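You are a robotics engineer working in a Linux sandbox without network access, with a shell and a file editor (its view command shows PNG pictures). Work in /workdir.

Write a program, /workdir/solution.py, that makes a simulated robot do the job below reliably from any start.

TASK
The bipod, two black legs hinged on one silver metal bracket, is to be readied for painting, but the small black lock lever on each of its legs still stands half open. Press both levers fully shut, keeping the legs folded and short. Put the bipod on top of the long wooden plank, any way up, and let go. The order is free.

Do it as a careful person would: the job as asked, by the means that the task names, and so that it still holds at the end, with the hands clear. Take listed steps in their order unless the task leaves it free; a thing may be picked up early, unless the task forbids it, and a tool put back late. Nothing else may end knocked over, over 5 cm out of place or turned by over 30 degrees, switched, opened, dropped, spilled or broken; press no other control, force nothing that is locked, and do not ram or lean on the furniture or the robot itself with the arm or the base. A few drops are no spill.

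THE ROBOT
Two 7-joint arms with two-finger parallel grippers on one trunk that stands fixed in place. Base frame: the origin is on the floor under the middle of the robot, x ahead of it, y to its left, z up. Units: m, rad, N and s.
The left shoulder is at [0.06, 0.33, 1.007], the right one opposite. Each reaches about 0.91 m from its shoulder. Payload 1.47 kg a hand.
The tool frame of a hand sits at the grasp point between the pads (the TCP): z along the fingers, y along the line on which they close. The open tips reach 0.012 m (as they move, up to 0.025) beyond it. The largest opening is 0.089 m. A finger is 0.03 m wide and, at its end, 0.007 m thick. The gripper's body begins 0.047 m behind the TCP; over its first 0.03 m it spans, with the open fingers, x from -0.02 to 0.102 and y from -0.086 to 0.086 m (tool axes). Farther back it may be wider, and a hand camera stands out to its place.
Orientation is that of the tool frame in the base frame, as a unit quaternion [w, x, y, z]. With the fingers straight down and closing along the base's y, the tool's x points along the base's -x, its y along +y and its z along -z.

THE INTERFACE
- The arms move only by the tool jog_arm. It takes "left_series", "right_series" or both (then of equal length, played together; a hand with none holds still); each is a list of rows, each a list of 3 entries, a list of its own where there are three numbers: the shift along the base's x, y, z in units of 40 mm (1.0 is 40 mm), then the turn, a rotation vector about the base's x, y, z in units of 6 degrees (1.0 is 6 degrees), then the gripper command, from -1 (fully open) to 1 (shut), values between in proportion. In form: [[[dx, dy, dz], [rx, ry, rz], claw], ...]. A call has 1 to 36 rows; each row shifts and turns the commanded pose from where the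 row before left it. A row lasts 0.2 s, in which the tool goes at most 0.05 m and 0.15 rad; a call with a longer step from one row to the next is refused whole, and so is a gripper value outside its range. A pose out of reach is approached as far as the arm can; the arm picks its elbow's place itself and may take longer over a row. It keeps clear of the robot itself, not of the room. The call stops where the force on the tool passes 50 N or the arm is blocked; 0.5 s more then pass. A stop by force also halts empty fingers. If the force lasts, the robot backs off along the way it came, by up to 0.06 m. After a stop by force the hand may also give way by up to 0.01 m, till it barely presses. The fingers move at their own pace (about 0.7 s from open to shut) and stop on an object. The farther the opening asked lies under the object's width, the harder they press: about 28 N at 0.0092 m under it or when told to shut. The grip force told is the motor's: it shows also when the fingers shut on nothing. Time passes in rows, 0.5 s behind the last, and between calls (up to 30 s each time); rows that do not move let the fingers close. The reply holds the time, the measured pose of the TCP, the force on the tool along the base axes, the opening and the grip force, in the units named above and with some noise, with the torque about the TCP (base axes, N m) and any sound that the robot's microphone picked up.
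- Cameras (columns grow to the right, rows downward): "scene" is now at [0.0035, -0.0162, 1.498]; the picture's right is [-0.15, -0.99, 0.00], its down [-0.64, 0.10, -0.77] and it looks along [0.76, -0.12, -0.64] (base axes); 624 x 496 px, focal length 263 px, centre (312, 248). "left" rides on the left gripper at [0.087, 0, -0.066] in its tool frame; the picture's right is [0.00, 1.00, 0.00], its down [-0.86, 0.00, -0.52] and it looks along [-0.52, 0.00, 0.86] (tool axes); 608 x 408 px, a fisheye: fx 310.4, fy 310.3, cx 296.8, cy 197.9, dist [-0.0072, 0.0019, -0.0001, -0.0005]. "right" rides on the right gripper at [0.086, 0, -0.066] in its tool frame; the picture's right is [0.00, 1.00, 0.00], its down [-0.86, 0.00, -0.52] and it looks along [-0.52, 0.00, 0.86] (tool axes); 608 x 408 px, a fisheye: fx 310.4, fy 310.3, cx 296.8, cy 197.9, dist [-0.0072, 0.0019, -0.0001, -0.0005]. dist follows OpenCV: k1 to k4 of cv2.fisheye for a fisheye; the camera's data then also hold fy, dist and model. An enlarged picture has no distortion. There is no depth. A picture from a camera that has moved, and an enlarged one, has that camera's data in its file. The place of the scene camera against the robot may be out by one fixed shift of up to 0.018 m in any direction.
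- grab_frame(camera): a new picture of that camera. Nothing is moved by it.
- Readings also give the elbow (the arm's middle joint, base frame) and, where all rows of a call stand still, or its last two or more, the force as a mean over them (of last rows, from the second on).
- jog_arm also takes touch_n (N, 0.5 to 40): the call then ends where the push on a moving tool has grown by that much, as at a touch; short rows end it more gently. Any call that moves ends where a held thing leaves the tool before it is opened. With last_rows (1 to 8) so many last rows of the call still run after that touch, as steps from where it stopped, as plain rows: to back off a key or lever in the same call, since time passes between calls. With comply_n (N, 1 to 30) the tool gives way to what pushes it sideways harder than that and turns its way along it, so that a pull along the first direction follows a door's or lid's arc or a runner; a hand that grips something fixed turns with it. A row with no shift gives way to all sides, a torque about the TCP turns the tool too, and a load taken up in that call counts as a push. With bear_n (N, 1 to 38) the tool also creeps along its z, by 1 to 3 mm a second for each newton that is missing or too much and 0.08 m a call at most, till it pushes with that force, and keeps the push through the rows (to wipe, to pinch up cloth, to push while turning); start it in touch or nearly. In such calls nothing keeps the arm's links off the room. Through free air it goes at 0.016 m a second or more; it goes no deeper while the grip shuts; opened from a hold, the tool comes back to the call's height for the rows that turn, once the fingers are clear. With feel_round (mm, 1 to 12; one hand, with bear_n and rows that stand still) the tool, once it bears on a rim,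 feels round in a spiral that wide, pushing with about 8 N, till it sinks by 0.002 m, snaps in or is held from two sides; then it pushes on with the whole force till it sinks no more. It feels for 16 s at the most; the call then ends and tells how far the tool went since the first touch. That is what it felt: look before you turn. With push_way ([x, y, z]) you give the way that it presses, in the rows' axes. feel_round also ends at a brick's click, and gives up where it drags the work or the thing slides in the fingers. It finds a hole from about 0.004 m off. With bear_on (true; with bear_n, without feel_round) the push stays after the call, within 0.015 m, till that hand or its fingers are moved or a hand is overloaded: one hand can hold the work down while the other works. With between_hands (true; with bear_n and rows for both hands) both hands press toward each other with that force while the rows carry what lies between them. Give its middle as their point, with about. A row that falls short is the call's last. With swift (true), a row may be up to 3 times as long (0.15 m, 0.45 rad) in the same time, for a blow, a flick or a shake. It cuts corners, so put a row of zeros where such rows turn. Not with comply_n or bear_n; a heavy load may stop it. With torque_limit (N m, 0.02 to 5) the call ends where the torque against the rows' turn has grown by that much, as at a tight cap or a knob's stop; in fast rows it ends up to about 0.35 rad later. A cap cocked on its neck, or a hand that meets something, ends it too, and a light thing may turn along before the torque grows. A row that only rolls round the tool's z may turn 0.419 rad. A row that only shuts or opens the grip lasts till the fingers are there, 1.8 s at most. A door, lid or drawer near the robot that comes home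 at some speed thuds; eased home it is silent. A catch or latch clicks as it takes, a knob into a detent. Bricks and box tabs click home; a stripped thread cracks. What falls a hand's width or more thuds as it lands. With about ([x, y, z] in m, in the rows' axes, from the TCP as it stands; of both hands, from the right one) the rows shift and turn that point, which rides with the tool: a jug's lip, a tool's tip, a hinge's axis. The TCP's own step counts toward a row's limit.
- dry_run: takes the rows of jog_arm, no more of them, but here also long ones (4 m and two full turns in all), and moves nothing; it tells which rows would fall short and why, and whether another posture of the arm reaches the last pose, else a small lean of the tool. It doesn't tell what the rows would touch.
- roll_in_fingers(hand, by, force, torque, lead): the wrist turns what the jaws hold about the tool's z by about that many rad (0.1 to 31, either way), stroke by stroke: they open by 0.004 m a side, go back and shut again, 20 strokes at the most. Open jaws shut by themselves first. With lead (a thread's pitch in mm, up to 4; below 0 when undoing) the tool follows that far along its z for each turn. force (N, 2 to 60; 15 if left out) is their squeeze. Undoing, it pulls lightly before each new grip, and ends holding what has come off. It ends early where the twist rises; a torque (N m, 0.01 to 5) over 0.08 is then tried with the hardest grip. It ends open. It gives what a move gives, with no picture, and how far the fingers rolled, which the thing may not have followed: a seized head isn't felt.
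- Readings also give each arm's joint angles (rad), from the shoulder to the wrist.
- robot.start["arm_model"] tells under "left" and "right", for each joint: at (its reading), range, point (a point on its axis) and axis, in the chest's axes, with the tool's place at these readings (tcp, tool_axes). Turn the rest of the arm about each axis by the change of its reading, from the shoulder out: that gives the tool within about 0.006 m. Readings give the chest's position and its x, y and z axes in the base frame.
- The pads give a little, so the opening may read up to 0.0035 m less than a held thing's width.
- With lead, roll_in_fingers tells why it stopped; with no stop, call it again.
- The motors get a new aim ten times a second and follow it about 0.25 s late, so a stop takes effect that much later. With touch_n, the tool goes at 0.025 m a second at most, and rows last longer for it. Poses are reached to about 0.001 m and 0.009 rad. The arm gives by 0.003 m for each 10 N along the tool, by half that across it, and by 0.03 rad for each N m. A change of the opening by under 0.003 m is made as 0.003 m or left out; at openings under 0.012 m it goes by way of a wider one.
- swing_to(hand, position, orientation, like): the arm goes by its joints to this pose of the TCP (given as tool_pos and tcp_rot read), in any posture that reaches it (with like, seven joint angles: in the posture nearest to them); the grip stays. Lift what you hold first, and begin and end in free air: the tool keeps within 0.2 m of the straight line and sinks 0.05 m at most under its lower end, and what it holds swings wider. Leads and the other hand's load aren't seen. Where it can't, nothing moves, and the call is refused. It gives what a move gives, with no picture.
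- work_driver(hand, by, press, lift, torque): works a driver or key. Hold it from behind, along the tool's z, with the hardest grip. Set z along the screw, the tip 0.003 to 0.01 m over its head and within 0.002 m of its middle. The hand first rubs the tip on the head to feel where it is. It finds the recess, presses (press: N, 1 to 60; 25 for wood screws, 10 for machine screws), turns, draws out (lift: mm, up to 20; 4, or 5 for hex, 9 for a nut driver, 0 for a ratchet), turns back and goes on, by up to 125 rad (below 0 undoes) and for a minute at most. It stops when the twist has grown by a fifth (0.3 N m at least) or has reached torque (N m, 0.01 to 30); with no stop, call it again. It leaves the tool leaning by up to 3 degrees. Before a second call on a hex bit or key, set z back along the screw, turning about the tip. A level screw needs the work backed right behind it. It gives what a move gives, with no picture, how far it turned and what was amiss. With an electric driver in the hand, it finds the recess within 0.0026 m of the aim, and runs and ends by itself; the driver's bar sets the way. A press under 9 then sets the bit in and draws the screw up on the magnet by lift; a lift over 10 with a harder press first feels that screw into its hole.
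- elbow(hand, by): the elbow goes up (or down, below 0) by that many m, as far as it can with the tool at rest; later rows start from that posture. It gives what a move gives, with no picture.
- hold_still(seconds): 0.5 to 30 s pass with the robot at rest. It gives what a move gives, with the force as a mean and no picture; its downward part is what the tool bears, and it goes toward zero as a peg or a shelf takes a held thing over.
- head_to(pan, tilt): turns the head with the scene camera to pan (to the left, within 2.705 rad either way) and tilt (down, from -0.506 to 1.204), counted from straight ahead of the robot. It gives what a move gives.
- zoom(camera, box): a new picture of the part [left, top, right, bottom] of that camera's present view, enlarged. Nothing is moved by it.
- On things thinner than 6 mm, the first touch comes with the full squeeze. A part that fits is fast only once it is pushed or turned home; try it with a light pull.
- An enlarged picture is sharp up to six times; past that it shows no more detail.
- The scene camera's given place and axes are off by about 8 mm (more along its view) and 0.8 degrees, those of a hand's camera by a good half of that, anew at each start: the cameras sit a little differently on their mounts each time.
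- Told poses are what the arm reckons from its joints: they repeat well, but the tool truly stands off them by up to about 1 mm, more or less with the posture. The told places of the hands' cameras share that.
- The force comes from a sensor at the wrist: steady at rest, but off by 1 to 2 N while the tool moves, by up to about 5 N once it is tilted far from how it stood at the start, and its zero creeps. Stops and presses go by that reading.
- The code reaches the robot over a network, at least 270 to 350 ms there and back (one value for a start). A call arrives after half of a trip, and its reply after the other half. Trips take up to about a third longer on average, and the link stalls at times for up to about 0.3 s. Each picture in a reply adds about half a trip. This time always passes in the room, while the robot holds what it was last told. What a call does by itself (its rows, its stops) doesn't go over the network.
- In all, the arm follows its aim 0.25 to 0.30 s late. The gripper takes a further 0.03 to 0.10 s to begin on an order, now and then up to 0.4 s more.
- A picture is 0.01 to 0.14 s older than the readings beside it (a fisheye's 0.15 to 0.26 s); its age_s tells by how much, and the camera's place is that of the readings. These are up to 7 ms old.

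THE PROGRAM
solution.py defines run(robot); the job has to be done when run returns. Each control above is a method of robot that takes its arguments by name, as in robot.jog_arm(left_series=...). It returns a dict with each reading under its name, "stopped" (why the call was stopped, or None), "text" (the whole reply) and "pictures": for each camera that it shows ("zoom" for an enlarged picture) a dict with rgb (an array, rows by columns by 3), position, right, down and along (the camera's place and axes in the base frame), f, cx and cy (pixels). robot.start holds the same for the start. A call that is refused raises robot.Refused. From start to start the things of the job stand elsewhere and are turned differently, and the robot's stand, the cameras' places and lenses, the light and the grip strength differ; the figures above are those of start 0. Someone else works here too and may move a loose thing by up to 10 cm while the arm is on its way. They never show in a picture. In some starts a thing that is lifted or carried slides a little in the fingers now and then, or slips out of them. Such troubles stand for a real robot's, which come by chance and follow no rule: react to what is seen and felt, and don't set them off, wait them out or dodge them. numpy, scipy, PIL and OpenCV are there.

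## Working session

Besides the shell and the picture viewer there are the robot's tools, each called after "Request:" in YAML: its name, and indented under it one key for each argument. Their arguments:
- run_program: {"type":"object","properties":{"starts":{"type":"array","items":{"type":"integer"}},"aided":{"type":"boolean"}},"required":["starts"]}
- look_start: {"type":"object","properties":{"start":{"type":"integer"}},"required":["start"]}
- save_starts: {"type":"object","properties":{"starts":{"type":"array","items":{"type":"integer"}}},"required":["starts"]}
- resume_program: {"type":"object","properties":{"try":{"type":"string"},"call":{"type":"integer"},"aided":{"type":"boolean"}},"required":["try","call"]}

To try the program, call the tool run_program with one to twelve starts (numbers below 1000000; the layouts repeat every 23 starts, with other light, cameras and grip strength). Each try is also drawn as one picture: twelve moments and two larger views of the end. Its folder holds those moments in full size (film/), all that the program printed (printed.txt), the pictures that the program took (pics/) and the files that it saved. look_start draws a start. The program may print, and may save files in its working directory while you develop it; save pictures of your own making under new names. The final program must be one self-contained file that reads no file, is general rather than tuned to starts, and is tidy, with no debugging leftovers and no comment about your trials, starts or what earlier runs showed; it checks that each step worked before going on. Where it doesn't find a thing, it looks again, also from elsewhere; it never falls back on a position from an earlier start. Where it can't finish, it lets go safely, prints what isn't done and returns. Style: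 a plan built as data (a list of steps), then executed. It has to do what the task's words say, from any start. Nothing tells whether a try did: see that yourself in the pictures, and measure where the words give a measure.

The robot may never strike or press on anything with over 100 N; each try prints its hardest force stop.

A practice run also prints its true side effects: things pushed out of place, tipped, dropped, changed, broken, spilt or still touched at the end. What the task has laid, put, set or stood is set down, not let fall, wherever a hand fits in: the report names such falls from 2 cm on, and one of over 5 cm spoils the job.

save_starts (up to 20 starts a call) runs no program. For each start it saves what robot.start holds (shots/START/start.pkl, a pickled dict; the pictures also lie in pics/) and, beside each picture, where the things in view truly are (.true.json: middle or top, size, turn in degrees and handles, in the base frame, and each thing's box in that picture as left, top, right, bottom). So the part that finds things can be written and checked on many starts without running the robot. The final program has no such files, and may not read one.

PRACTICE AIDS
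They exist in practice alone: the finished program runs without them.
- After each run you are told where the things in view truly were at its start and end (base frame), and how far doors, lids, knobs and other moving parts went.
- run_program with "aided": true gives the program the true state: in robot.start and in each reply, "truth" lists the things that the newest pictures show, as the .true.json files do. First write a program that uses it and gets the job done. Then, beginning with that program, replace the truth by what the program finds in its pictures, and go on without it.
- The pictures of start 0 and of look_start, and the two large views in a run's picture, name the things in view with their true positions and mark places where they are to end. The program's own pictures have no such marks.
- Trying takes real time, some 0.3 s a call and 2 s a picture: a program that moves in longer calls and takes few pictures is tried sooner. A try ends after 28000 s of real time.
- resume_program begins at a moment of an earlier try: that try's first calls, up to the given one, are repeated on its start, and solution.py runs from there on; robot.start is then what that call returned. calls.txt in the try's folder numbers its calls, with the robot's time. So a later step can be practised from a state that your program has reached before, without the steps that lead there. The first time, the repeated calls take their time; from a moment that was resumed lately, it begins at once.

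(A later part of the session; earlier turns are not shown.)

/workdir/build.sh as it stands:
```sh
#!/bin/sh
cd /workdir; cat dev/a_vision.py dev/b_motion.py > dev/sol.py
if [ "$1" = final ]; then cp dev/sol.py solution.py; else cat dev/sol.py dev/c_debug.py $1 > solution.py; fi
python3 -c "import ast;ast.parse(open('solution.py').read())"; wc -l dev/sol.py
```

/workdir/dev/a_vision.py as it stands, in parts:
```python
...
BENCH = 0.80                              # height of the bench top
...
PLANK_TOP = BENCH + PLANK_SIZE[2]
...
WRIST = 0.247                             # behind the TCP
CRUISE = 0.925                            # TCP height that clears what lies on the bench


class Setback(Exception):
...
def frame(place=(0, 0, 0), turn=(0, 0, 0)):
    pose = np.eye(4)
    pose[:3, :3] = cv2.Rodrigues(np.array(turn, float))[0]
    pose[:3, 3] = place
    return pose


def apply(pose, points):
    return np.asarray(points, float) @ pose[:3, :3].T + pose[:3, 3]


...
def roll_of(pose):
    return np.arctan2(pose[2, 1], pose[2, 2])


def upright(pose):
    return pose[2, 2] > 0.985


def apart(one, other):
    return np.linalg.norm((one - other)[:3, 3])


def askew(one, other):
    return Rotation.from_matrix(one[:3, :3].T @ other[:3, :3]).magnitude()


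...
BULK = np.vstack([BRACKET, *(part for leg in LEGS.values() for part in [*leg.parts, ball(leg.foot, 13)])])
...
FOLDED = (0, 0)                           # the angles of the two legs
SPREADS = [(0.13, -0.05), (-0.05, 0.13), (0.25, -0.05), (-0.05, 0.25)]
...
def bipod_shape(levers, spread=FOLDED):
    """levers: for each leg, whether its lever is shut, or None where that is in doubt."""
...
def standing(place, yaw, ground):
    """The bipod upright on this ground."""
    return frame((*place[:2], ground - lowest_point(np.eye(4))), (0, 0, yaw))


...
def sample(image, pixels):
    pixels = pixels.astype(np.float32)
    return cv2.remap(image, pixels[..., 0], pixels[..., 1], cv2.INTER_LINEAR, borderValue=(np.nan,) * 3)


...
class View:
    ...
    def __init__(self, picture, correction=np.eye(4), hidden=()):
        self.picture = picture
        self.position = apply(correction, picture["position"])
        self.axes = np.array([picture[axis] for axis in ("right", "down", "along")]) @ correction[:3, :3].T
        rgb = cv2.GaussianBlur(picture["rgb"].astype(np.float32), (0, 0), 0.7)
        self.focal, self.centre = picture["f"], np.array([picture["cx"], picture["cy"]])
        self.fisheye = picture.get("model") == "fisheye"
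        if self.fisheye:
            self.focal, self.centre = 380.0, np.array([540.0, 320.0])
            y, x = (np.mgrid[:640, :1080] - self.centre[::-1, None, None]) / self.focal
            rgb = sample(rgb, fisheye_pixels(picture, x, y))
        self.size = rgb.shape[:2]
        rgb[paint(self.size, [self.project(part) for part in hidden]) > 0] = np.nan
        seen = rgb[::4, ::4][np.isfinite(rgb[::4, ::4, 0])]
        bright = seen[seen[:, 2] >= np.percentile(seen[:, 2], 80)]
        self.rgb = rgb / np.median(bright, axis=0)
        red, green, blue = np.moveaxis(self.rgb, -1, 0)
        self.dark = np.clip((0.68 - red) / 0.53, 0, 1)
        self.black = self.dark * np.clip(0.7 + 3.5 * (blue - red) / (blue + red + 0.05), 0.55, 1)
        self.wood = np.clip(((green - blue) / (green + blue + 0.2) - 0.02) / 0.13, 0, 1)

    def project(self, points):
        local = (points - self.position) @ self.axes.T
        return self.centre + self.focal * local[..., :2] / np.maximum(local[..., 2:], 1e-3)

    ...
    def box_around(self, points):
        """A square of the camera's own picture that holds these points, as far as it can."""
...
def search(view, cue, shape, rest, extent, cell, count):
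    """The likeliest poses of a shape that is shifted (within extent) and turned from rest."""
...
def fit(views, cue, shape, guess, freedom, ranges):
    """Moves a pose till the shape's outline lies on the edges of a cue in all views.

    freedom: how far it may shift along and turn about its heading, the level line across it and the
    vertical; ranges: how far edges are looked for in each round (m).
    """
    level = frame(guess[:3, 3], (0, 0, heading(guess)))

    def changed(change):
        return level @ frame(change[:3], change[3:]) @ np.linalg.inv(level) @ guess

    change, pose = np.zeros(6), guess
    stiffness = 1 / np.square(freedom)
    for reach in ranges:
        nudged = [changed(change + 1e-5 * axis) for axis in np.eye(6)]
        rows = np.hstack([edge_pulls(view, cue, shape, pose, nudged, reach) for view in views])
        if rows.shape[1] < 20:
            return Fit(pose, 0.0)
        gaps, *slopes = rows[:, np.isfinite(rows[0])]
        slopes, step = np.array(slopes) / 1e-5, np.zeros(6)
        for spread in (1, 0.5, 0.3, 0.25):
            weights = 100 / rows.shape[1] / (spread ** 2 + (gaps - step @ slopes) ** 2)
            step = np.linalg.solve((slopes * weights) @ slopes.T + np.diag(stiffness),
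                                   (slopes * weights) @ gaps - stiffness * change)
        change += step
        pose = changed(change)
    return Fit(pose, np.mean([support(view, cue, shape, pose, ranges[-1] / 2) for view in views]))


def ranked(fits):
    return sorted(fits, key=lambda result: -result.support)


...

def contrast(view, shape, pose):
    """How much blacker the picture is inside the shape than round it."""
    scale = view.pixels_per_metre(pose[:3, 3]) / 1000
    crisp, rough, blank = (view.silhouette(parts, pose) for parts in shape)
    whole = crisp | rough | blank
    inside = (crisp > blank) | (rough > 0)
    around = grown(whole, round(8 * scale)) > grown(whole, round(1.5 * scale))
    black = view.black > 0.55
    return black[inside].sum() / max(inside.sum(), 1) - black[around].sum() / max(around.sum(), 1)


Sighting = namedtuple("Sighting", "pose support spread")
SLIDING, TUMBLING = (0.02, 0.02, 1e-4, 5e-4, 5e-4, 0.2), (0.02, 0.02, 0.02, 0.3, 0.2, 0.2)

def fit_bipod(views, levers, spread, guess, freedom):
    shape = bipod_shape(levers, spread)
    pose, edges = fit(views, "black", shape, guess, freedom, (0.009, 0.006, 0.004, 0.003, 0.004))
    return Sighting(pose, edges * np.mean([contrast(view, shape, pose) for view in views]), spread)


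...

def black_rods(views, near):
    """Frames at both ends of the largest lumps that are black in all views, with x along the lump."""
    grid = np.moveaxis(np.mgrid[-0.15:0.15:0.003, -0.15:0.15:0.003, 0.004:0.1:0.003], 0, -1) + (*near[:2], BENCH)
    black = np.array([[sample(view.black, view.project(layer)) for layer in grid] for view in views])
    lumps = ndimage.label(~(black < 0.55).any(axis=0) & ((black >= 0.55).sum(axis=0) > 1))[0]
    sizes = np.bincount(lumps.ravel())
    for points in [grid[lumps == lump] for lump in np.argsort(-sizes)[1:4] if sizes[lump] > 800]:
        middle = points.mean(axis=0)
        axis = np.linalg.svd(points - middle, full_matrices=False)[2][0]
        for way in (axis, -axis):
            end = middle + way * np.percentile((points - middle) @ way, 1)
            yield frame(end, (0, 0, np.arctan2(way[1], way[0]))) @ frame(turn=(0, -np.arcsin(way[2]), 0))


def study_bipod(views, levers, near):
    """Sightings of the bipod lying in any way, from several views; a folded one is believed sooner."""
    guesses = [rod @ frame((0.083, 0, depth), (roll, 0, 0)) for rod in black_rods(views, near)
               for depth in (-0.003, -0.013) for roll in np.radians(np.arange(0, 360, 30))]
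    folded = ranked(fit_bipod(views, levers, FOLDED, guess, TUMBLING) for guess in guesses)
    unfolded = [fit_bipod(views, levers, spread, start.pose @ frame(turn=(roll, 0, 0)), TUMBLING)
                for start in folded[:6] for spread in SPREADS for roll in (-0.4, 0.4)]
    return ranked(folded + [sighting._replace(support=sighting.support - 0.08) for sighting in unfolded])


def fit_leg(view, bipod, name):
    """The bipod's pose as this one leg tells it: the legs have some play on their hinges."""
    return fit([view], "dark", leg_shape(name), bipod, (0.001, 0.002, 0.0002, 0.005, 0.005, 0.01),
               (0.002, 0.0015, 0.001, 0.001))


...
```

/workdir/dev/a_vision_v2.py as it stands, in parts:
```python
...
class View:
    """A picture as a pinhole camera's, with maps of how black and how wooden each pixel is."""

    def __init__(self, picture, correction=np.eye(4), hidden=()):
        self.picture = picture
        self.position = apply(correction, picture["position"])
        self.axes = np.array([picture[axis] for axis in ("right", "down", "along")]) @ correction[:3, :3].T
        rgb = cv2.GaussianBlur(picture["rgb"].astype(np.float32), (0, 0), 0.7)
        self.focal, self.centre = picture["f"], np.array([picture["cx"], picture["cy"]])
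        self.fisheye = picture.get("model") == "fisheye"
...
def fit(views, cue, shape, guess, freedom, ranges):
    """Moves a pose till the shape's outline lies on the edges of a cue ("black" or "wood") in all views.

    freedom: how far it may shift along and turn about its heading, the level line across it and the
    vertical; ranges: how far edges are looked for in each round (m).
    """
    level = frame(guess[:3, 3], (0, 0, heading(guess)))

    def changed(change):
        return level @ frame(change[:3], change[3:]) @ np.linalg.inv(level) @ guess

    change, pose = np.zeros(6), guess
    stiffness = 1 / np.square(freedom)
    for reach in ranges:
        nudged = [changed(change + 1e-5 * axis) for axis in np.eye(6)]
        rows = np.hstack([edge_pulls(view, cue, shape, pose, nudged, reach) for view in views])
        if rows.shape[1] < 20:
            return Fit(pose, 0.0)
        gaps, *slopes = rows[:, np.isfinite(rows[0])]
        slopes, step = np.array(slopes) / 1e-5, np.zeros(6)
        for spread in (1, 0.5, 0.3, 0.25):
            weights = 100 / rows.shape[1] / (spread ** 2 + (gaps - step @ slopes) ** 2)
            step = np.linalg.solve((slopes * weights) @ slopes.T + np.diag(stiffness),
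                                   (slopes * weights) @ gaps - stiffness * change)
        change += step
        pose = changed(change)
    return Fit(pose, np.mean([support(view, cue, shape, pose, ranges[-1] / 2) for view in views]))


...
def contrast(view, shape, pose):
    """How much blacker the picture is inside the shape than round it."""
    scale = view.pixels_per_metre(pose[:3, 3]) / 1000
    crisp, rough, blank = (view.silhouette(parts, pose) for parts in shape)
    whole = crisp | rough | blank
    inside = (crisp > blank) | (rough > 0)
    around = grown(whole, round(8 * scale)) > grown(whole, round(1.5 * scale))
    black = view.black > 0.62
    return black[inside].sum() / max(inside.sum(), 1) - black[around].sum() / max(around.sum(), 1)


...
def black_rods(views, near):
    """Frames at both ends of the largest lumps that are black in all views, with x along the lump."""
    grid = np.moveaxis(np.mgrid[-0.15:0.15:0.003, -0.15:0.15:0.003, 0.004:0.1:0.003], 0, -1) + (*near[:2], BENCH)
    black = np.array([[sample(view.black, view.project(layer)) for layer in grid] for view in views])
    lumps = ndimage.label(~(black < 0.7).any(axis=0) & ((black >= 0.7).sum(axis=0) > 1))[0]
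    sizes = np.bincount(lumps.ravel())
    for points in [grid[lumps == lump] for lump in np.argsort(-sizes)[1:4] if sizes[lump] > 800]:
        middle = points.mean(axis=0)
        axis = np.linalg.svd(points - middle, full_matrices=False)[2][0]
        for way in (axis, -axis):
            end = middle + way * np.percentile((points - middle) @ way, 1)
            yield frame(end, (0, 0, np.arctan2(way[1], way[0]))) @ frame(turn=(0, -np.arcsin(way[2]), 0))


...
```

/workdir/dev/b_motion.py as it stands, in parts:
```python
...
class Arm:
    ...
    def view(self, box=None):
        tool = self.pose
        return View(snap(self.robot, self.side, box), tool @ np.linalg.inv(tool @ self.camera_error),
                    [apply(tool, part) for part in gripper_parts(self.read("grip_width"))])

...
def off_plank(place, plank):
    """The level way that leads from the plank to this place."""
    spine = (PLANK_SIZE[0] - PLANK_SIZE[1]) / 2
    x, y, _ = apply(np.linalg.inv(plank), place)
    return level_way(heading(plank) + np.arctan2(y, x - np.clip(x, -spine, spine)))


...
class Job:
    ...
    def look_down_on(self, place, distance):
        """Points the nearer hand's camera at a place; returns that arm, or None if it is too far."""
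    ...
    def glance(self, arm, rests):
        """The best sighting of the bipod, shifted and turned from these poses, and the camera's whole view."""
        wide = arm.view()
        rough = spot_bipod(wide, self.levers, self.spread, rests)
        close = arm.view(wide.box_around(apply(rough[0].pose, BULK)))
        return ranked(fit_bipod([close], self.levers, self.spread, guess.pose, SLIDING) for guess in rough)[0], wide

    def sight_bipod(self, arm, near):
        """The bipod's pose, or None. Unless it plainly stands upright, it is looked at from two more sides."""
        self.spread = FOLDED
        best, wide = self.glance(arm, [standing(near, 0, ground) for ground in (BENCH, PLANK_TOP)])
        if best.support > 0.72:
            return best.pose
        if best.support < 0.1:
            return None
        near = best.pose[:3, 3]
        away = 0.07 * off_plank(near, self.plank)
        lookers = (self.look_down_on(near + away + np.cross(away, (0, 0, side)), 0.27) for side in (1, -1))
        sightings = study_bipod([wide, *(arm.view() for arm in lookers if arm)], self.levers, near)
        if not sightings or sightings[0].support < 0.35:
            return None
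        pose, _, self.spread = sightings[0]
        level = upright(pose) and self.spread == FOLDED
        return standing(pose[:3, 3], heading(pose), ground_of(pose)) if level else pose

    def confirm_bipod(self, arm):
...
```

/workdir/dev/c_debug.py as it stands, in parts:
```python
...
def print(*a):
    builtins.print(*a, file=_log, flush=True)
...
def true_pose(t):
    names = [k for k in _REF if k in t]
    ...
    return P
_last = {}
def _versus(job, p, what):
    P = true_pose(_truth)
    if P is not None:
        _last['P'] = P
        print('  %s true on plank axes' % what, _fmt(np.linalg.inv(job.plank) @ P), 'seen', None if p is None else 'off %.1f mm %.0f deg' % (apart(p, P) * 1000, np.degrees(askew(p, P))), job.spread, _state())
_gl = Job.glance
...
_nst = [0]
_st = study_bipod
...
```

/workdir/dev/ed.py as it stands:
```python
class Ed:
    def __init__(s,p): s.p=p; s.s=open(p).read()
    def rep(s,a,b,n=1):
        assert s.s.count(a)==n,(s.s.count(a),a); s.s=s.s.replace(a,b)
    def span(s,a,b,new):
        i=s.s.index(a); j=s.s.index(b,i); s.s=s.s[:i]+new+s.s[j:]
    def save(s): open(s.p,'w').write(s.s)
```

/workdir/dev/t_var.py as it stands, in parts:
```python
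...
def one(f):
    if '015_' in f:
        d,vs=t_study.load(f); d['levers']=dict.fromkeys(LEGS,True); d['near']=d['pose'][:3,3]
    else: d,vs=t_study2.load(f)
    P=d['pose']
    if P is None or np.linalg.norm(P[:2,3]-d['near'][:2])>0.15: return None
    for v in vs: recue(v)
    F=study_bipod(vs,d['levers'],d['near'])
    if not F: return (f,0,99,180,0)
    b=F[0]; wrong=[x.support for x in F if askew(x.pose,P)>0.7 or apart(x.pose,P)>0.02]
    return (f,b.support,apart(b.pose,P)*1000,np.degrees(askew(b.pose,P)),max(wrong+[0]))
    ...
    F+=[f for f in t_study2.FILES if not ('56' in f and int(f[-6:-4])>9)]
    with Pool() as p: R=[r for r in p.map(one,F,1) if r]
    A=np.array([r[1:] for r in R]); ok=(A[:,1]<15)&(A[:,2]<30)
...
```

View /tmp/ov.png

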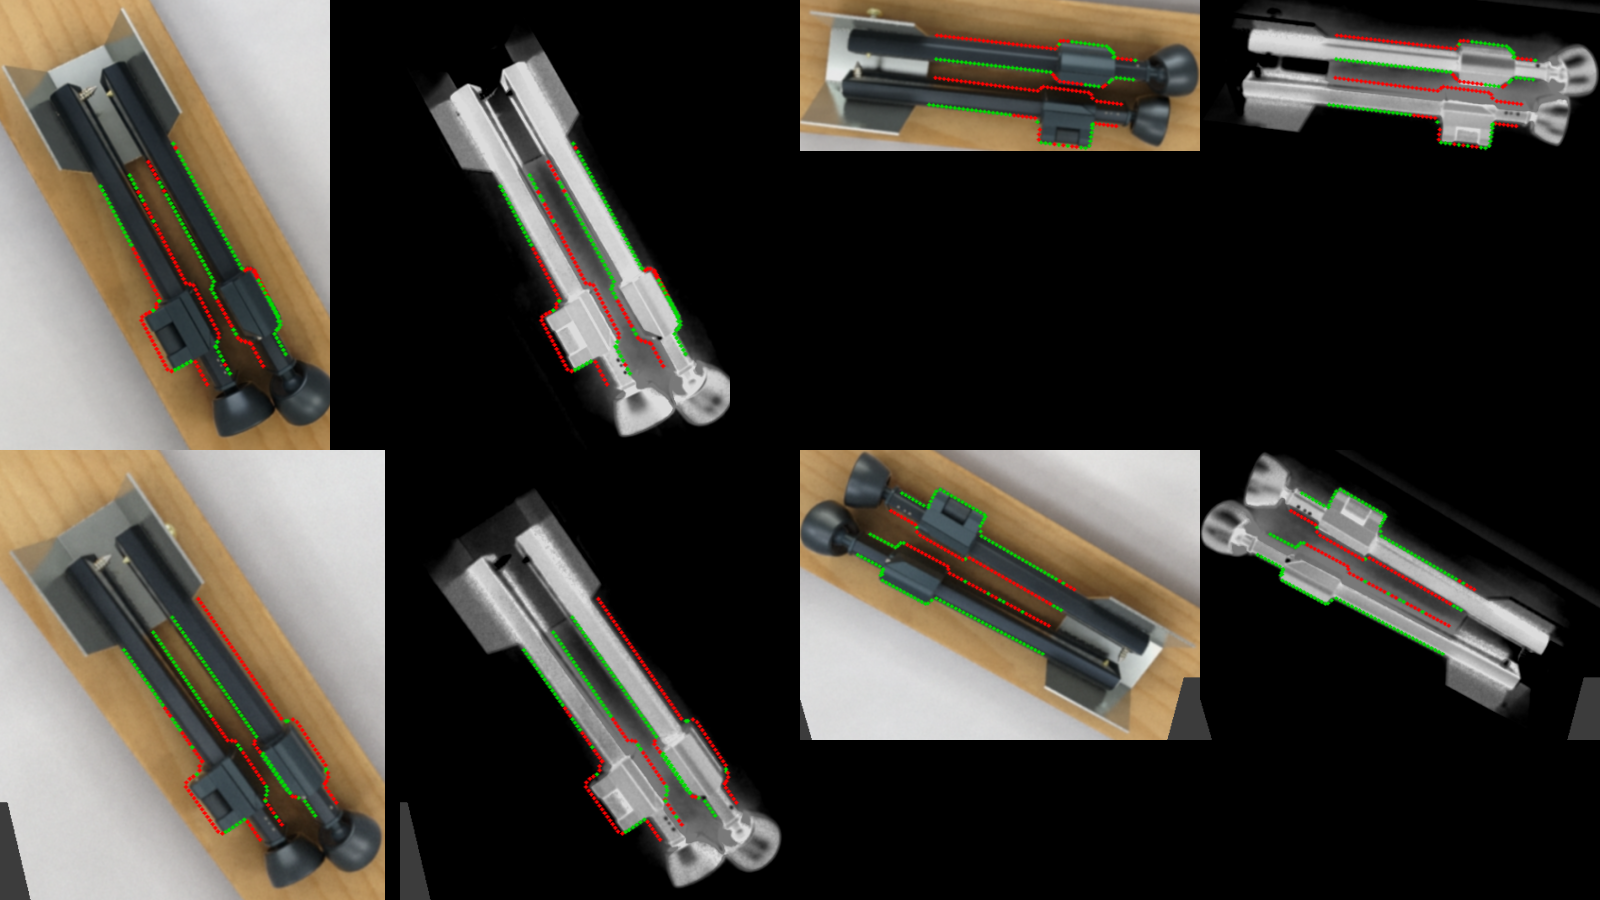

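```bash
cd /workdir && cp dev/a_vision_v2.py dev/a_vision.py && python3 - <<'E'
import sys; sys.path.insert(0,'dev')
from ed import Ed
e=Ed('dev/a_vision.py')
e.rep('''    """A picture as a pinhole camera's, with maps of how black and how wooden each pixel is."""''',
'''    """A picture as a pinhole camera's, with cues: maps of how black, bluish black and wooden each pixel is.

    The legs are bluish black, which tells them from deep shadow.
    """''')
e.rep('''        self.wood = ''','''        self.bluish = self.black * np.clip(0.8 + 4 * (blue - red) / (blue + red + 0.05), 0.6, 1.1)
        self.wood = ''')
e.rep('''a cue ("black" or "wood") in all views''','''a cue in all views''')
e.rep('''def contrast(view, shape, pose):''','''def contrast(view, cue, shape, pose):''')
e.rep('black = view.black > 0.62','black = getattr(view, cue) > BLACK')
e.rep('''CRUISE = 0.925                            # TCP height that clears what lies on the bench
''','''CRUISE = 0.925                            # TCP height that clears what lies on the bench
BLACK = 0.62                              # the level from which a cue counts as black
''')
e.span('def fit_bipod(','def black_rods(','''def fit_bipod(views, cue, levers, spread, guess, freedom):
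    shape = bipod_shape(levers, spread)
    pose, edges = fit(views, cue, shape, guess, freedom, (0.009, 0.006, 0.004, 0.003, 0.004))
    return Sighting(pose, edges * np.mean([contrast(view, cue, shape, pose) for view in views]), spread)


def spot_bipod(view, cue, levers, spread, rests):
    """Rough sightings of the bipod, shifted and turned from any of these poses."""
    return ranked(fit_bipod([view], cue, levers, spread, guess, SLIDING) for rest in rests
                  for guess in search(view, cue, bipod_shape(levers, spread), rest, 0.14, 0.0025, 3))


''')
e.rep('sample(view.black, view.project(layer))','sample(view.bluish, view.project(layer))')
e.rep('~(black < 0.7).any(axis=0) & ((black >= 0.7)','~(black < BLACK).any(axis=0) & ((black >= BLACK)')
e.rep('fit_bipod(views, levers, FOLDED,','fit_bipod(views, "bluish", levers, FOLDED,')
e.rep('fit_bipod(views, levers, spread, start','fit_bipod(views, "bluish", levers, spread, start')
e.save()
e=Ed('dev/b_motion.py')
e.rep('''        wide = arm.view()
        rough = spot_bipod(wide, self.levers, self.spread, rests)
        close = arm.view(wide.box_around(apply(rough[0].pose, BULK)))
        return ranked(fit_bipod([close], self.levers, self.spread, guess.pose, SLIDING) for guess in rough)[0], wide
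''','''        wide, cue = arm.view(), "black" if upright(rests[0]) else "bluish"
        rough = spot_bipod(wide, cue, self.levers, self.spread, rests)
        close = arm.view(wide.box_around(apply(rough[0].pose, BULK)))
        fits = (fit_bipod([close], cue, self.levers, self.spread, guess.pose, SLIDING) for guess in rough)
        return ranked(fits)[0], wide
''')
e.rep("sightings[0].support < 0.35","sightings[0].support < 0.4")
e.save()
E
./build.sh; sed -i 's/^    for v in vs: recue(v)/    pass/' dev/t_var.py; python3 dev/t_var.py built-in
```

```text
1184 dev/sol.py
built-in n 66 ok 65 score pct [0.41 0.62 0.77] margin pct [0.04 0.12 0.23] mm [2.4 5.5] deg [ 3.  18.4]
   bad [('016_57/08', 0.52, 8, 145)]
```

```bash
cd /workdir && python3 - <<'E'
import sys; sys.path.insert(0,'dev')
from ed import Ed
e=Ed('dev/b_motion.py')
e.rep("sightings[0].support < 0.4","sightings[0].support < 0.35")
e.rep('''        if best.support < 0.1:
            return None
''','')
e.save()
E
./build.sh
```

```text
1182 dev/sol.py
```

Request:
run_program:
  starts: [92,93,94,95,96,97]
  aided: true

```text
start 92: the program ran to its end; ended at 150 s after 88 calls; force stops 0; side effects: none; picture: runs/017_start92/film.png
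truly, at the start (base frame, m): left leg lock lever middle [0.657, 0.269, 0.825], turned to 45.0 degrees (shut 0.0, open 80.0); right leg lock lever middle [0.67, 0.23, 0.833], turned to 45.0 degrees (shut 0.0, open 80.0); bipod middle [0.761, 0.29, 0.82], turned 25.0 degrees; length of timber middle [0.582, -0.166, 0.819], turned -67.0 degrees; left swivel foot middle [0.62, 0.24, 0.813], turned to -7.7 degrees (shut -32.0, open 32.0); right swivel foot middle [0.628, 0.212, 0.815], turned to 26.5 degrees (shut -32.0, open 32.0); left inner leg tube middle [0.688, 0.271, 0.814], slid to -0.0 (shut 0.0, open 0.085); left bipod leg middle [0.695, 0.274, 0.814], turned to -0.1 degrees (shut 0.0, open 90.0); right inner leg tube middle [0.694, 0.245, 0.816], slid to -0.0 (shut 0.0, open 0.085); right bipod leg middle [0.702, 0.25, 0.817], turned to -0.1 degrees (shut 0.0, open 90.0)
truly, at the end (base frame, m): left leg lock lever middle [0.579, -0.104, 0.86], turned to 0.0 degrees (shut 0.0, open 80.0); right leg lock lever middle [0.543, -0.115, 0.866], turned to -0.0 degrees (shut 0.0, open 80.0); bipod middle [0.602, -0.207, 0.859], turned -66.0 degrees; length of timber middle [0.582, -0.166, 0.819], turned -67.0 degrees
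truly, parts that move: left leg lock lever turns from 0 (shut) to 80 (open) degrees: 45 at the start, 0 to 45 on the way, 0 at the end; right leg lock lever turns from 0 (shut) to 80 (open) degrees: 45 at the start, -0 to 45 on the way, -0 at the end; left swivel foot turns from -32 (shut) to 32 (open) degrees: -7.7 at the start, -25 to -7.7 on the way, -25 at the end; right swivel foot turns from -32 (shut) to 32 (open) degrees: 26.5 at the start, 17.2 to 26.5 on the way, 17.4 at the end; left inner leg tube slides from 0 (shut) to 85 (open) mm: -0 at the start, -0 to -0 on the way, -0 at the end; left bipod leg turns from 0 (shut) to 90 (open) degrees: -0.1 at the start, -3 to -0.1 on the way, -3 at the end; right inner leg tube slides from 0 (shut) to 85 (open) mm: -0 at the start, -0 to -0 on the way, 0 at the end; right bipod leg turns from 0 (shut) to 90 (open) degrees: -0.1 at the start, -3 to -0 on the way, -2.7 at the end
Setback: the left arm was stopped in row 11 (left hand): the held thing left the tool; the commanded pose is now the measured one
Done: both levers are shut and the bipod lies on the plank.

start 93: the program ran to its end; ended at 130 s after 83 calls; force stops 0; side effects: none; picture: runs/017_start93/film.png
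truly, at the start (base frame, m): right leg lock lever middle [0.845, 0.21, 0.833], turned to 45.0 degrees (shut 0.0, open 80.0); bipod middle [0.751, 0.153, 0.82], turned -158.0 degrees; length of timber middle [0.641, 0.0, 0.819], turned 180.0 degrees
truly, at the end (base frame, m): left leg lock lever middle [0.698, -0.018, 0.861], turned to 0.0 degrees (shut 0.0, open 80.0); right leg lock lever middle [0.702, 0.019, 0.866], turned to -0.0 degrees (shut 0.0, open 80.0); bipod middle [0.594, 0.003, 0.859], turned 180.0 degrees; length of timber middle [0.641, 0.0, 0.819], turned 180.0 degrees
truly, parts that move: right leg lock lever turns from 0 (shut) to 80 (open) degrees: 45 at the start, -0 to 45 on the way, -0 at the end; left leg lock lever turns from 0 (shut) to 80 (open) degrees: 45 at the start, 0 to 45 on the way, 0 at the end; vice screw bar turns from 0 (shut) to 200 (open) degrees: 0 at the start, 0 to 0 on the way, 0 at the end; left bipod leg turns from 0 (shut) to 90 (open) degrees: -0.1 at the start, -3 to -0.1 on the way, -3 at the end; right bipod leg turns from 0 (shut) to 90 (open) degrees: -0.1 at the start, -3 to -0.1 on the way, -3 at the end; left inner leg tube slides from 0 (shut) to 85 (open) mm: -0 at the start, -0 to -0 on the way, 0 at the end; right inner leg tube slides from 0 (shut) to 85 (open) mm: -0 at the start, -0 to -0 on the way, 0 at the end; silver pivot screw turns from 0 (shut) to 1720 (open) degrees: 1620 at the start, 1620 to 1620 on the way, 1620 at the end
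Done: both levers are shut and the bipod lies on the plank.

start 94: the program ran to its end; ended at 138 s after 82 calls; force stops 0; side effects: none; picture: runs/017_start94/film.png
truly, at the start (base frame, m): left leg lock lever middle [0.68, 0.269, 0.825], turned to 45.0 degrees (shut 0.0, open 80.0); right leg lock lever middle [0.659, 0.234, 0.833], turned to 45.0 degrees (shut 0.0, open 80.0); bipod middle [0.764, 0.204, 0.82], turned -25.0 degrees; length of timber middle [0.836, 0.05, 0.819], turned -171.0 degrees; vice screw bar middle [0.41, 0.97, 0.846], turned to 0.0 degrees (shut 0.0, open 200.0); vice jaw middle [0.498, 0.97, 0.864], slid to 0.0 (shut 0.0, open 0.08); right swivel foot middle [0.618, 0.255, 0.815], turned to 26.5 degrees (shut -32.0, open 32.0)
truly, at the end (base frame, m): left leg lock lever middle [0.732, 0.056, 0.861], turned to -0.0 degrees (shut 0.0, open 80.0); right leg lock lever middle [0.733, 0.019, 0.866], turned to -0.0 degrees (shut 0.0, open 80.0); bipod middle [0.838, 0.052, 0.859], turned 9.0 degrees; length of timber middle [0.836, 0.05, 0.819], turned -171.0 degrees
truly, parts that move: left leg lock lever turns from 0 (shut) to 80 (open) degrees: 45 at the start, -0 to 45 on the way, -0 at the end; right leg lock lever turns from 0 (shut) to 80 (open) degrees: 45 at the start, -0 to 45 on the way, -0 at the end; vice screw bar turns from 0 (shut) to 200 (open) degrees: 0 at the start, 0 to 0 on the way, 0 at the end; vice jaw slides from 0 (shut) to 80 (open) mm: 0 at the start, 0 to 0 on the way, 0 at the end; right swivel foot turns from -32 (shut) to 32 (open) degrees: 26.5 at the start, 20.8 to 26.5 on the way, 20.8 at the end; right bipod leg turns from 0 (shut) to 90 (open) degrees: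 -0.1 at the start, -3 to -0 on the way, -3 at the end; right inner leg tube slides from 0 (shut) to 85 (open) mm: -0 at the start, -0 to -0 on the way, 0 at the end; left bipod leg turns from 0 (shut) to 90 (open) degrees: -0.1 at the start, -3 to -0.1 on the way, -3 at the end
Setback: there is no way to get at the bipod
Done: both levers are shut and the bipod lies on the plank.

start 95: the program ran to its end; ended at 137 s after 83 calls; force stops 0; side effects: none; picture: runs/017_start95/film.png
truly, at the start (base frame, m): left leg lock lever middle [0.75, 0.151, 0.825], turned to 45.0 degrees (shut 0.0, open 80.0); right leg lock lever middle [0.777, 0.119, 0.833], turned to 45.0 degrees (shut 0.0, open 80.0); bipod middle [0.84, 0.209, 0.82], turned 46.0 degrees; length of timber middle [0.634, 0.014, 0.819], turned -174.0 degrees; right swivel foot middle [0.744, 0.088, 0.815], turned to 26.5 degrees (shut -32.0, open 32.0); left swivel foot middle [0.726, 0.111, 0.813], turned to -7.7 degrees (shut -32.0, open 32.0)
truly, at the end (base frame, m): left leg lock lever middle [0.576, 0.033, 0.861], turned to 0.0 degrees (shut 0.0, open 80.0); right leg lock lever middle [0.575, -0.004, 0.866], turned to -0.0 degrees (shut 0.0, open 80.0); bipod middle [0.681, 0.022, 0.859], turned 6.0 degrees; length of timber middle [0.634, 0.014, 0.819], turned -174.0 degrees; vice jaw middle [0.449, 0.92, 0.864], slid to 0.0 (shut 0.0, open 0.08)
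truly, parts that move: left leg lock lever turns from 0 (shut) to 80 (open) degrees: 45 at the start, 0 to 45 on the way, 0 at the end; right leg lock lever turns from 0 (shut) to 80 (open) degrees: 45 at the start, -0 to 45 on the way, -0 at the end; right swivel foot turns from -32 (shut) to 32 (open) degrees: 26.5 at the start, 18.8 to 26.5 on the way, 18.8 at the end; left swivel foot turns from -32 (shut) to 32 (open) degrees: -7.7 at the start, -15.9 to -7.7 on the way, -15.9 at the end; vice screw bar turns from 0 (shut) to 200 (open) degrees: 0 at the start, 0 to 0 on the way, 0 at the end; vice jaw slides from 0 (shut) to 80 (open) mm: 0 at the start, 0 to 0 on the way, 0 at the end; right inner leg tube slides from 0 (shut) to 85 (open) mm: -0 at the start, -0 to 0.1 on the way, 0 at the end; left inner leg tube slides from 0 (shut) to 85 (open) mm: -0 at the start, -0 to -0 on the way, -0 at the end
Done: both levers are shut and the bipod lies on the plank.

start 96: the program ran to its end; ended at 112 s after 69 calls; force stops 0; side effects: none; picture: runs/017_start96/film.png
truly, at the start (base frame, m): left leg lock lever middle [0.826, 0.358, 0.825], turned to 45.0 degrees (shut 0.0, open 80.0); right leg lock lever middle [0.83, 0.399, 0.833], turned to 45.0 degrees (shut 0.0, open 80.0); bipod middle [0.722, 0.381, 0.82], turned -179.0 degrees; length of timber middle [0.674, -0.015, 0.819], turned -179.0 degrees
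truly, at the end (base frame, m): left leg lock lever middle [0.73, -0.034, 0.861], turned to -0.0 degrees (shut 0.0, open 80.0); right leg lock lever middle [0.734, 0.002, 0.866], turned to -0.0 degrees (shut 0.0, open 80.0); bipod middle [0.626, -0.016, 0.859], turned -179.0 degrees; length of timber middle [0.674, -0.015, 0.819], turned -179.0 degrees
truly, parts that move: left leg lock lever turns from 0 (shut) to 80 (open) degrees: 45 at the start, -0 to 45 on the way, -0 at the end; right leg lock lever turns from 0 (shut) to 80 (open) degrees: 45 at the start, -0 to 45 on the way, -0 at the end; silver pivot screw turns from 0 (shut) to 1720 (open) degrees: 1620 at the start, 1620 to 1620 on the way, 1620 at the end; gold pivot screw turns from 0 (shut) to 1720 (open) degrees: -0 at the start, -0 to -0 on the way, -0 at the end; drill trigger slides from 0 (shut) to 9 (open) mm: -0 at the start, -0 to -0 on the way, -0 at the end; direction switch slides from 0 (shut) to 8 (open) mm: 0 at the start, 0 to 0 on the way, 0 at the end; lock-on button slides from 0 (shut) to 3 (open) mm: -0 at the start, -0 to -0 on the way, -0 at the end; right bipod leg turns from 0 (shut) to 90 (open) degrees: -0.1 at the start, -3 to -0 on the way, -3 at the end
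Done: both levers are shut and the bipod lies on the plank.

start 97: the program ran to its end; ended at 172 s after 91 calls; force stops 0; side effects: none; picture: runs/017_start97/film.png
truly, at the start (base frame, m): left leg lock lever middle [0.666, 0.006, 0.825], turned to 45.0 degrees (shut 0.0, open 80.0); right leg lock lever middle [0.637, -0.024, 0.833], turned to 45.0 degrees (shut 0.0, open 80.0); bipod middle [0.733, -0.077, 0.82], turned -38.0 degrees; length of timber middle [0.523, -0.322, 0.819], turned -64.0 degrees; right swivel foot middle [0.602, 0.005, 0.815], turned to 26.5 degrees (shut -32.0, open 32.0); left swivel foot middle [0.623, 0.025, 0.813], turned to -7.7 degrees (shut -32.0, open 32.0); right inner leg tube middle [0.662, -0.039, 0.816], slid to -0.0 (shut 0.0, open 0.085); left inner leg tube middle [0.682, -0.021, 0.814], slid to -0.0 (shut 0.0, open 0.085); right bipod leg middle [0.67, -0.044, 0.817], turned to -0.1 degrees (shut 0.0, open 90.0); left bipod leg middle [0.688, -0.026, 0.814], turned to -0.1 degrees (shut 0.0, open 90.0)
truly, at the end (base frame, m): left leg lock lever middle [0.527, -0.378, 0.86], turned to -0.0 degrees (shut 0.0, open 80.0); right leg lock lever middle [0.562, -0.365, 0.865], turned to -0.0 degrees (shut 0.0, open 80.0); bipod middle [0.498, -0.276, 0.859], turned 117.0 degrees; length of timber middle [0.523, -0.322, 0.819], turned -64.0 degrees; left swivel foot middle [0.556, -0.414, 0.85], turned to -24.6 degrees (shut -32.0, open 32.0); left inner leg tube middle [0.522, -0.347, 0.851], slid to -0.0 (shut 0.0, open 0.085); left bipod leg middle [0.518, -0.34, 0.852], turned to -3.0 degrees (shut 0.0, open 90.0); right ball joint middle [0.579, -0.403, 0.854], turned to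 16.2 degrees (shut -30.0, open 30.0); right swivel foot middle [0.582, -0.406, 0.853], turned to 8.5 degrees (shut -32.0, open 32.0); right inner leg tube middle [0.545, -0.341, 0.854], slid to 0.0 (shut 0.0, open 0.085); right bipod leg middle [0.541, -0.333, 0.855], turned to -3.0 degrees (shut 0.0, open 90.0); silver pivot screw middle [0.485, -0.278, 0.854], turned to 1620.0 degrees (shut 0.0, open 1720.0); silver screw point middle [0.496, -0.272, 0.857], slid to 0.0063 (shut 0.0, open 0.007); gold screw point middle [0.504, -0.274, 0.856], slid to -0.0 (shut 0.0, open 0.007); vice screw bar middle [0.36, 0.87, 0.846], turned to 0.0 degrees (shut 0.0, open 200.0); vice jaw middle [0.448, 0.87, 0.864], slid to 0.0 (shut 0.0, open 0.08)
truly, parts that move: left leg lock lever turns from 0 (shut) to 80 (open) degrees: 45 at the start, -0 to 45 on the way, -0 at the end; right leg lock lever turns from 0 (shut) to 80 (open) degrees: 45 at the start, -0 to 45 on the way, -0 at the end; right swivel foot turns from -32 (shut) to 32 (open) degrees: 26.5 at the start, 8.2 to 26.5 on the way, 8.5 at the end; left swivel foot turns from -32 (shut) to 32 (open) degrees: -7.7 at the start, -24.9 to -7.7 on the way, -24.6 at the end; right inner leg tube slides from 0 (shut) to 85 (open) mm: -0 at the start, -0 to -0 on the way, 0 at the end; left inner leg tube slides from 0 (shut) to 85 (open) mm: -0 at the start, -0 to -0 on the way, -0 at the end; right bipod leg turns from 0 (shut) to 90 (open) degrees: -0.1 at the start, -3 to -0 on the way, -3 at the end; left bipod leg turns from 0 (shut) to 90 (open) degrees: -0.1 at the start, -3 to -0.1 on the way, -3 at the end
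Setback: the right arm was stopped in row 4 (right hand): the held thing left the tool; the commanded pose is now the measured one
Done: both levers are shut and the bipod lies on the plank.
```

```bash
cd /workdir && sed -e 's/ q \[[^]]*\]//' runs/017_start94/debug.txt | grep -v '^    t' | cut -c1-170 | sed -n '1,200p' | grep -v "fits"; for k in 92 93 95 96 97; do echo == $k; grep -E "^Step|glance|study" runs/017_start$k/debug.txt | sed -e 's/true on plank axes//; s/(0, 0).*//' | cut -c1-110 | grep -E -A3 "find the bipod" | grep -v -E "^Step|^--"; done
```

```text
Step: gauge the hand cameras
  fingers 0.86 [-6.8  2.   4.8]
  fingers 0.96 [-0.6 -0.2  1.3]
Step: find the plank
  plank (0.841 0.052 0.838 yaw 9 roll 0 pitch -0) [0.836, 0.05, 0.819] -171.0 head fix [-0.005 -0.003  0.02 ]
Step: find the bipod
  glance 0.81 true on plank axes (-0.113 0.202 -0.023 yaw -33 roll 0 pitch 0) seen off 2.9 mm 0 deg (0, 0) lbl=-0.1 lilt=-0.0 llll=45.0 rbl=-0.1 rilt=-0.0 rlll=45.0
Step: shut the left lever
  glance 0.87 true on plank axes (-0.113 0.202 -0.023 yaw -33 roll 0 pitch 0) seen off 2.5 mm 1 deg (0, 0) lbl=-0.1 lilt=-0.0 llll=45.0 rbl=-0.1 rilt=-0.0 rlll=45.0
  leg left 0.93 moved [-0.1  0.9 -0. ] true pivot off [-0.4 -1.   0.5]
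  glance 0.79 true on plank axes (-0.113 0.202 -0.023 yaw -33 roll -1 pitch 0) seen off 3.1 mm 1 deg (0, 0) lbl=-0.1 lilt=0.0 llll=-0.0 rbl=-0.0 rilt=0.0 rlll=45.0
  leg left 0.98 moved [-0.1  1.   0.1] true pivot off [-1.2 -1.1 -0.6]
  mismatch left 0.0
Step: shut the right lever
  glance 0.79 true on plank axes (-0.113 0.202 -0.023 yaw -33 roll -1 pitch 0) seen off 3.1 mm 1 deg (0, 0) lbl=-0.1 lilt=0.0 llll=-0.0 rbl=-0.0 rilt=0.0 rlll=45.0
  leg right 0.88 moved [-0.7 -0.4 -0.1] true pivot off [-0.7 -0.8 -0.2]
  glance 0.88 true on plank axes (-0.111 0.201 -0.023 yaw -33 roll -1 pitch 0) seen off 3.4 mm 1 deg (0, 0) lbl=-0.1 lilt=0.0 llll=-0.0 rbl=-0.2 rilt=-0.0 rlll=-0.0
  leg right 0.97 moved [-0.2 -1.   0.1] true pivot off [-1.4 -1.1 -0.5]
  mismatch right 0.0
Step: lay the bipod on the plank
  grasp left 0 0 25 0.004 height 0.8380000000000001
  glance 0.82 true on plank axes (-0.111 0.201 -0.023 yaw -33 roll -1 pitch 0) seen off 3.1 mm 1 deg (0, 0) lbl=-0.1 lilt=0.0 llll=-0.0 rbl=-0.2 rilt=-0.0 rlll=-0.0
  plank under (0.841 0.053 0.838 yaw 9 roll 0 pitch -0) [0.836, 0.05, 0.819] -171.0 lbl=-3.0 lilt=0.0 llll=-0.0 rbl=-3.0 rilt=0.0 rlll=-0.0
Step: find the plank
  plank (0.841 0.053 0.838 yaw 9 roll 0 pitch -0) [0.836, 0.05, 0.819] -171.0 head fix [-0.005 -0.003  0.02 ]
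Step: find the bipod
  glance 0.71 true on plank axes (-0.076 -0.001 0.015 yaw 1 roll -2 pitch 1) seen off 3.0 mm 2 deg (0, 0) lbl=-3.0 lilt=-0.0 llll=-0.0 rbl=-3.0 rilt=0.0 rlll=-0.0
  study01 0.49 true on plank axes (-0.076 -0.001 0.015 yaw 1 roll -2 pitch 1) seen off 38.3 mm 2 deg (0, 0) lbl=-3.0 lilt=-0.0 llll=-0.0 rbl=-3.0 rilt=0.0 rlll=-0.0
Step: make room for a grip
  stroke None
Setback: there is no way to get at the bipod
Step: find the plank
  plank (0.841 0.053 0.838 yaw 9 roll 0 pitch -0) [0.836, 0.05, 0.819] -171.0 head fix [-0.004 -0.002  0.019]
Step: find the bipod
  glance 0.70 true on plank axes (-0.076 -0.001 0.015 yaw 1 roll -2 pitch 1) seen off 2.8 mm 2 deg (0, 0) lbl=-3.0 lilt=-0.0 llll=-0.0 rbl=-3.0 rilt=0.0 rlll=-0.0
  study02 0.46 true on plank axes (-0.076 -0.001 0.015 yaw 1 roll -2 pitch 1) seen off 2.5 mm 3 deg (0, 0) lbl=-3.0 lilt=-0.0 llll=-0.0 rbl=-3.0 rilt=0.0 rlll=-0.0
Step: take the hands away
Done: both levers are shut and the bipod lies on the plank.
== 92
  glance 0.89  (0.343 -0.274 -0.023 yaw -88 roll 0 pitch 0) seen off 0.6 mm 0 deg 
  glance 0.77  (0.343 -0.274 -0.023 yaw -88 roll 0 pitch 0) seen off 0.7 mm 0 deg 
  glance 0.84  (0.232 -0.176 -0.023 yaw -123 roll -1 pitch 1) seen off 0.5 mm 2 deg 
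  glance 0.79  (0.232 -0.176 -0.023 yaw -123 roll -1 pitch 1) seen off 0.2 mm 2 deg 
  glance 0.74  (0.025 -0.000 0.015 yaw -179 roll -3 pitch 1) seen off 1.1 mm 3 deg 
== 93
  glance 0.87  (0.179 0.178 -0.023 yaw -157 roll 0 pitch -0) seen off 2.3 mm 0 deg 
  glance 0.86  (0.179 0.178 -0.023 yaw -157 roll 0 pitch -0) seen off 1.5 mm 0 deg 
  glance 0.83  (0.131 0.182 -0.022 yaw -157 roll -2 pitch 1) seen off 1.7 mm 2 deg 
  glance 0.81  (0.131 0.182 -0.022 yaw -157 roll -2 pitch 1) seen off 1.1 mm 2 deg 
  glance 0.85  (0.027 0.000 0.015 yaw -180 roll -2 pitch 0) seen off 1.3 mm 3 deg 
== 95
  glance 0.83  (0.173 0.120 -0.023 yaw 40 roll -0 pitch 0) seen off 4.5 mm 0 deg 
  glance 0.72  (0.173 0.120 -0.023 yaw 40 roll -0 pitch 0) seen off 3.7 mm 0 deg 
  glance 0.81  (0.174 0.147 -0.022 yaw 19 roll -2 pitch 0) seen off 4.7 mm 2 deg 
  glance 0.79  (0.174 0.147 -0.022 yaw 19 roll -2 pitch 0) seen off 4.8 mm 2 deg 
  glance 0.75  (-0.023 -0.000 0.015 yaw -0 roll -2 pitch 1) seen off 4.5 mm 2 deg 
== 96
  glance 0.85  (0.131 0.394 -0.023 yaw -180 roll -0 pitch 0) seen off 1.1 mm 0 deg 
  glance 0.86  (0.131 0.394 -0.023 yaw -180 roll -0 pitch 0) seen off 0.7 mm 0 deg 
  glance 0.85  (0.028 0.001 0.016 yaw -180 roll -3 pitch 1) seen off 2.2 mm 3 deg 
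== 97
  glance 0.88  (0.189 -0.267 -0.023 yaw -154 roll -0 pitch 0) seen off 0.1 mm 0 deg 
  glance 0.72  (0.189 -0.267 -0.023 yaw -154 roll -0 pitch 0) seen off 0.9 mm 0 deg 
  glance 0.79  (0.146 -0.237 -0.023 yaw -168 roll -2 pitch 1) seen off 0.7 mm 3 deg 
  glance 0.71  (0.146 -0.237 -0.023 yaw -168 roll -2 pitch 1) seen off 1.7 mm 3 deg 
  glance 0.66  (-0.022 -0.002 0.015 yaw 1 roll -3 pitch 1) seen off 2.3 mm 3 deg 
  study01 0.40  (-0.022 -0.002 0.015 yaw 1 roll -3 pitch 1) seen off 4.5 mm 3 deg 
```

```bash
cd /workdir && python3 - <<'E'
import sys; sys.path.insert(0,'dev')
from ed import Ed
e=Ed('dev/a_vision.py')
e.rep('def black_rods(views, near):','def black_rods(views, cue, near):')
e.rep('sample(view.bluish, view.project(layer))','sample(getattr(view, cue), view.project(layer))')
e.span('def study_bipod(','def fit_leg(','''def study_bipod(views, cue, levers, rough):
    """Sightings of the bipod lying in any way near a rough pose; a folded one is believed sooner."""
    guesses = [rod @ frame((0.083, 0, depth), (roll, 0, 0)) for rod in black_rods(views, cue, rough[:3, 3])
               for depth in (-0.003, -0.013) for roll in np.radians(np.arange(0, 360, 30))]
    folded = ranked(fit_bipod(views, cue, levers, FOLDED, guess, TUMBLING) for guess in [rough, *guesses])
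    unfolded = [fit_bipod(views, cue, levers, spread, start.pose @ frame(turn=(roll, 0, 0)), TUMBLING)
                for start in folded[:6] for spread in SPREADS for roll in (-0.4, 0.4)]
    return folded + [sighting._replace(support=sighting.support - 0.08) for sighting in unfolded]


''')
e.save()
e=Ed('dev/b_motion.py')
e.span('''        near = best.pose[:3, 3]
        away''','''        level = upright(pose)''','''        near = best.pose[:3, 3]
        away = 0.07 * off_plank(near, self.plank)
        lookers = (self.look_down_on(near + away + np.cross(away, (0, 0, side)), 0.27) for side in (1, -1))
        views = [wide, *(arm.view() for arm in lookers if arm)]
        pose, score, spread = ranked(sighting for cue in ("black", "bluish")
                                     for sighting in study_bipod(views, cue, self.levers, best.pose))[0]
        if score < 0.38:
            return None
        self.spread = spread
''')
e.save()
e=Ed('dev/c_debug.py')
e.span('def study_bipod(','def sight_bipod(','''def study_bipod(views, cue, levers, rough):
    import pickle
    r = _st(views, cue, levers, rough); _last['study'] = max([_last.get('study', 0)] + [x.support for x in r])
    if cue == 'black':
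        _nst[0] += 1
        pickle.dump(dict(views=[(v.picture, v.position, v.axes) for v in views], levers=levers, near=rough[:3, 3], pose=true_pose(_truth), truth=dict(_truth)), open('study%02d.pkl' % _nst[0], 'wb'))
    return r
''')
e.save()
e=Ed('dev/t_var.py')
e.rep("F=study_bipod(vs,d['levers'],d['near'])","""g=spot_bipod(vs[0],'black',d['levers'],FOLDED,[standing(d['near'],0,g) for g in (BENCH,PLANK_TOP)])[0].pose
    G=[ranked(study_bipod(vs,c,d['levers'],g)) for c in ('black','bluish')]; F=ranked(G[0]+G[1])
    print(f[5:-4],'roll %4.0f'%np.degrees(roll_of(P)),*['| %.2f %4.1f %3.0f %d'%(x[0].support,apart(x[0].pose,P)*1000,np.degrees(askew(x[0].pose,P)),x[0].spread!=FOLDED) for x in G],flush=True,file=open('/tmp/var.txt','a'))""")
e.rep("    with Pool()","    F+=sorted(glob.glob('runs/01[7-9]_start*/study*.pkl'))\n    with Pool()")
e.save()
E
./build.sh; rm -f /tmp/var.txt; python3 dev/t_var.py both; sort /tmp/var.txt | awk '{d=$5-$10; if (d>-0.12 || $10<0.55) print}'
```

```text
1184 dev/sol.py
both n 69 ok 68 score pct [0.6  0.63 0.77] margin pct [0.05 0.15 0.24] mm [2.5 5.3] deg [ 2.9 16.3]
   bad [('016_46/06', 0.56, 5, 154)]
015_start69/study01 roll  -27 | 0.62 11.8  29 1 | 0.63 12.2  27 1
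015_start69/study02 roll  -19 | 0.76  5.8  22 1 | 0.77  6.4  22 1
015_start69/study04 roll  -66 | 0.81  1.6   2 0 | 0.89  1.7   2 0
015_start69/study05 roll  179 | 0.81  0.7   4 0 | 0.82  0.6   5 0
015_start69/study06 roll    4 | 0.76  1.9   4 0 | 0.82  2.5   2 0
015_start69/study08 roll    3 | 0.74  1.7   1 0 | 0.84  1.9   2 0
015_start69/study10 roll    9 | 0.71  0.8   5 0 | 0.79  1.5   5 0
015_start73/study01 roll   -3 | 0.71  4.5   5 0 | 0.82  4.7   6 0
015_start73/study04 roll    5 | 0.76  4.2   6 0 | 0.85  4.2   3 0
015_start73/study05 roll   28 | 0.78  4.2   5 0 | 0.70  4.3   6 0
015_start73/study06 roll   70 | 0.59  6.2  21 1 | 0.65  6.0  22 1
015_start73/study12 roll   70 | 0.68  6.6  20 1 | 0.66  6.4  22 1
015_start80/study03 roll   -1 | 0.80  2.5   1 0 | 0.89  2.7   1 0
015_start80/study04 roll  -67 | 0.82  2.9   2 0 | 0.90  3.0   1 0
015_start80/study05 roll  180 | 0.73  1.6   4 0 | 0.84  1.7   3 0
015_start80/study06 roll   -0 | 0.75  2.9   3 0 | 0.86  3.0   1 0
015_start80/study07 roll    8 | 0.51  3.3   5 0 | 0.62  1.4   5 0
016_start46/study01 roll  -10 | 0.64  1.3   3 0 | 0.71  2.3   4 0
016_start46/study03 roll   -4 | 0.61  0.7   2 0 | 0.47  1.8  15 0
016_start46/study05 roll -179 | 0.76  1.9   1 0 | 0.79  1.7   1 0
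016_start46/study06 roll -180 | 0.56  4.7 154 0 | 0.41 18.0 133 0
016_start50/study02 roll   94 | 0.90  0.9   1 0 | 0.91  1.4   1 0
016_start50/study04 roll    5 | 0.72  3.4   5 0 | 0.62  1.7   1 0
016_start50/study06 roll   -4 | 0.55  2.1   2 0 | 0.66  2.1   3 0
016_start50/study08 roll   93 | 0.84  1.2   2 0 | 0.89  0.6   2 0
016_start50/study09 roll -179 | 0.68  1.7   3 0 | 0.79  1.6   4 0
016_start50/study10 roll  179 | 0.59  1.9  10 0 | 0.60  2.3   1 0
016_start56/study05 roll  -68 | 0.82  1.9   2 0 | 0.84  2.3   3 0
016_start56/study06 roll  -67 | 0.91  1.9   1 0 | 0.86  2.2   3 0
016_start56/study07 roll  -66 | 0.75  1.5   2 0 | 0.52  4.4   4 0
016_start57/study03 roll  -69 | 0.74  1.1   2 0 | 0.81  1.5   2 0
016_start57/study04 roll  -69 | 0.86  1.4   2 0 | 0.82  1.8   2 0
016_start57/study05 roll  -68 | 0.94  2.0   2 0 | 0.77  4.3   8 0
016_start57/study06 roll -180 | 0.69  2.5   1 0 | 0.72  2.5   7 0
016_start57/study08 roll  179 | 0.63  3.5   4 0 | 0.52  6.7 144 0
017_start94/study01 roll   -2 | 0.64  4.5   7 0 | 0.48  8.3   5 0
017_start94/study02 roll   -2 | 0.63  3.9   8 0 | 0.45  6.7   7 0
017_start97/study01 roll   -3 | 0.72  2.5   2 0 | 0.46  8.6  10 0
```

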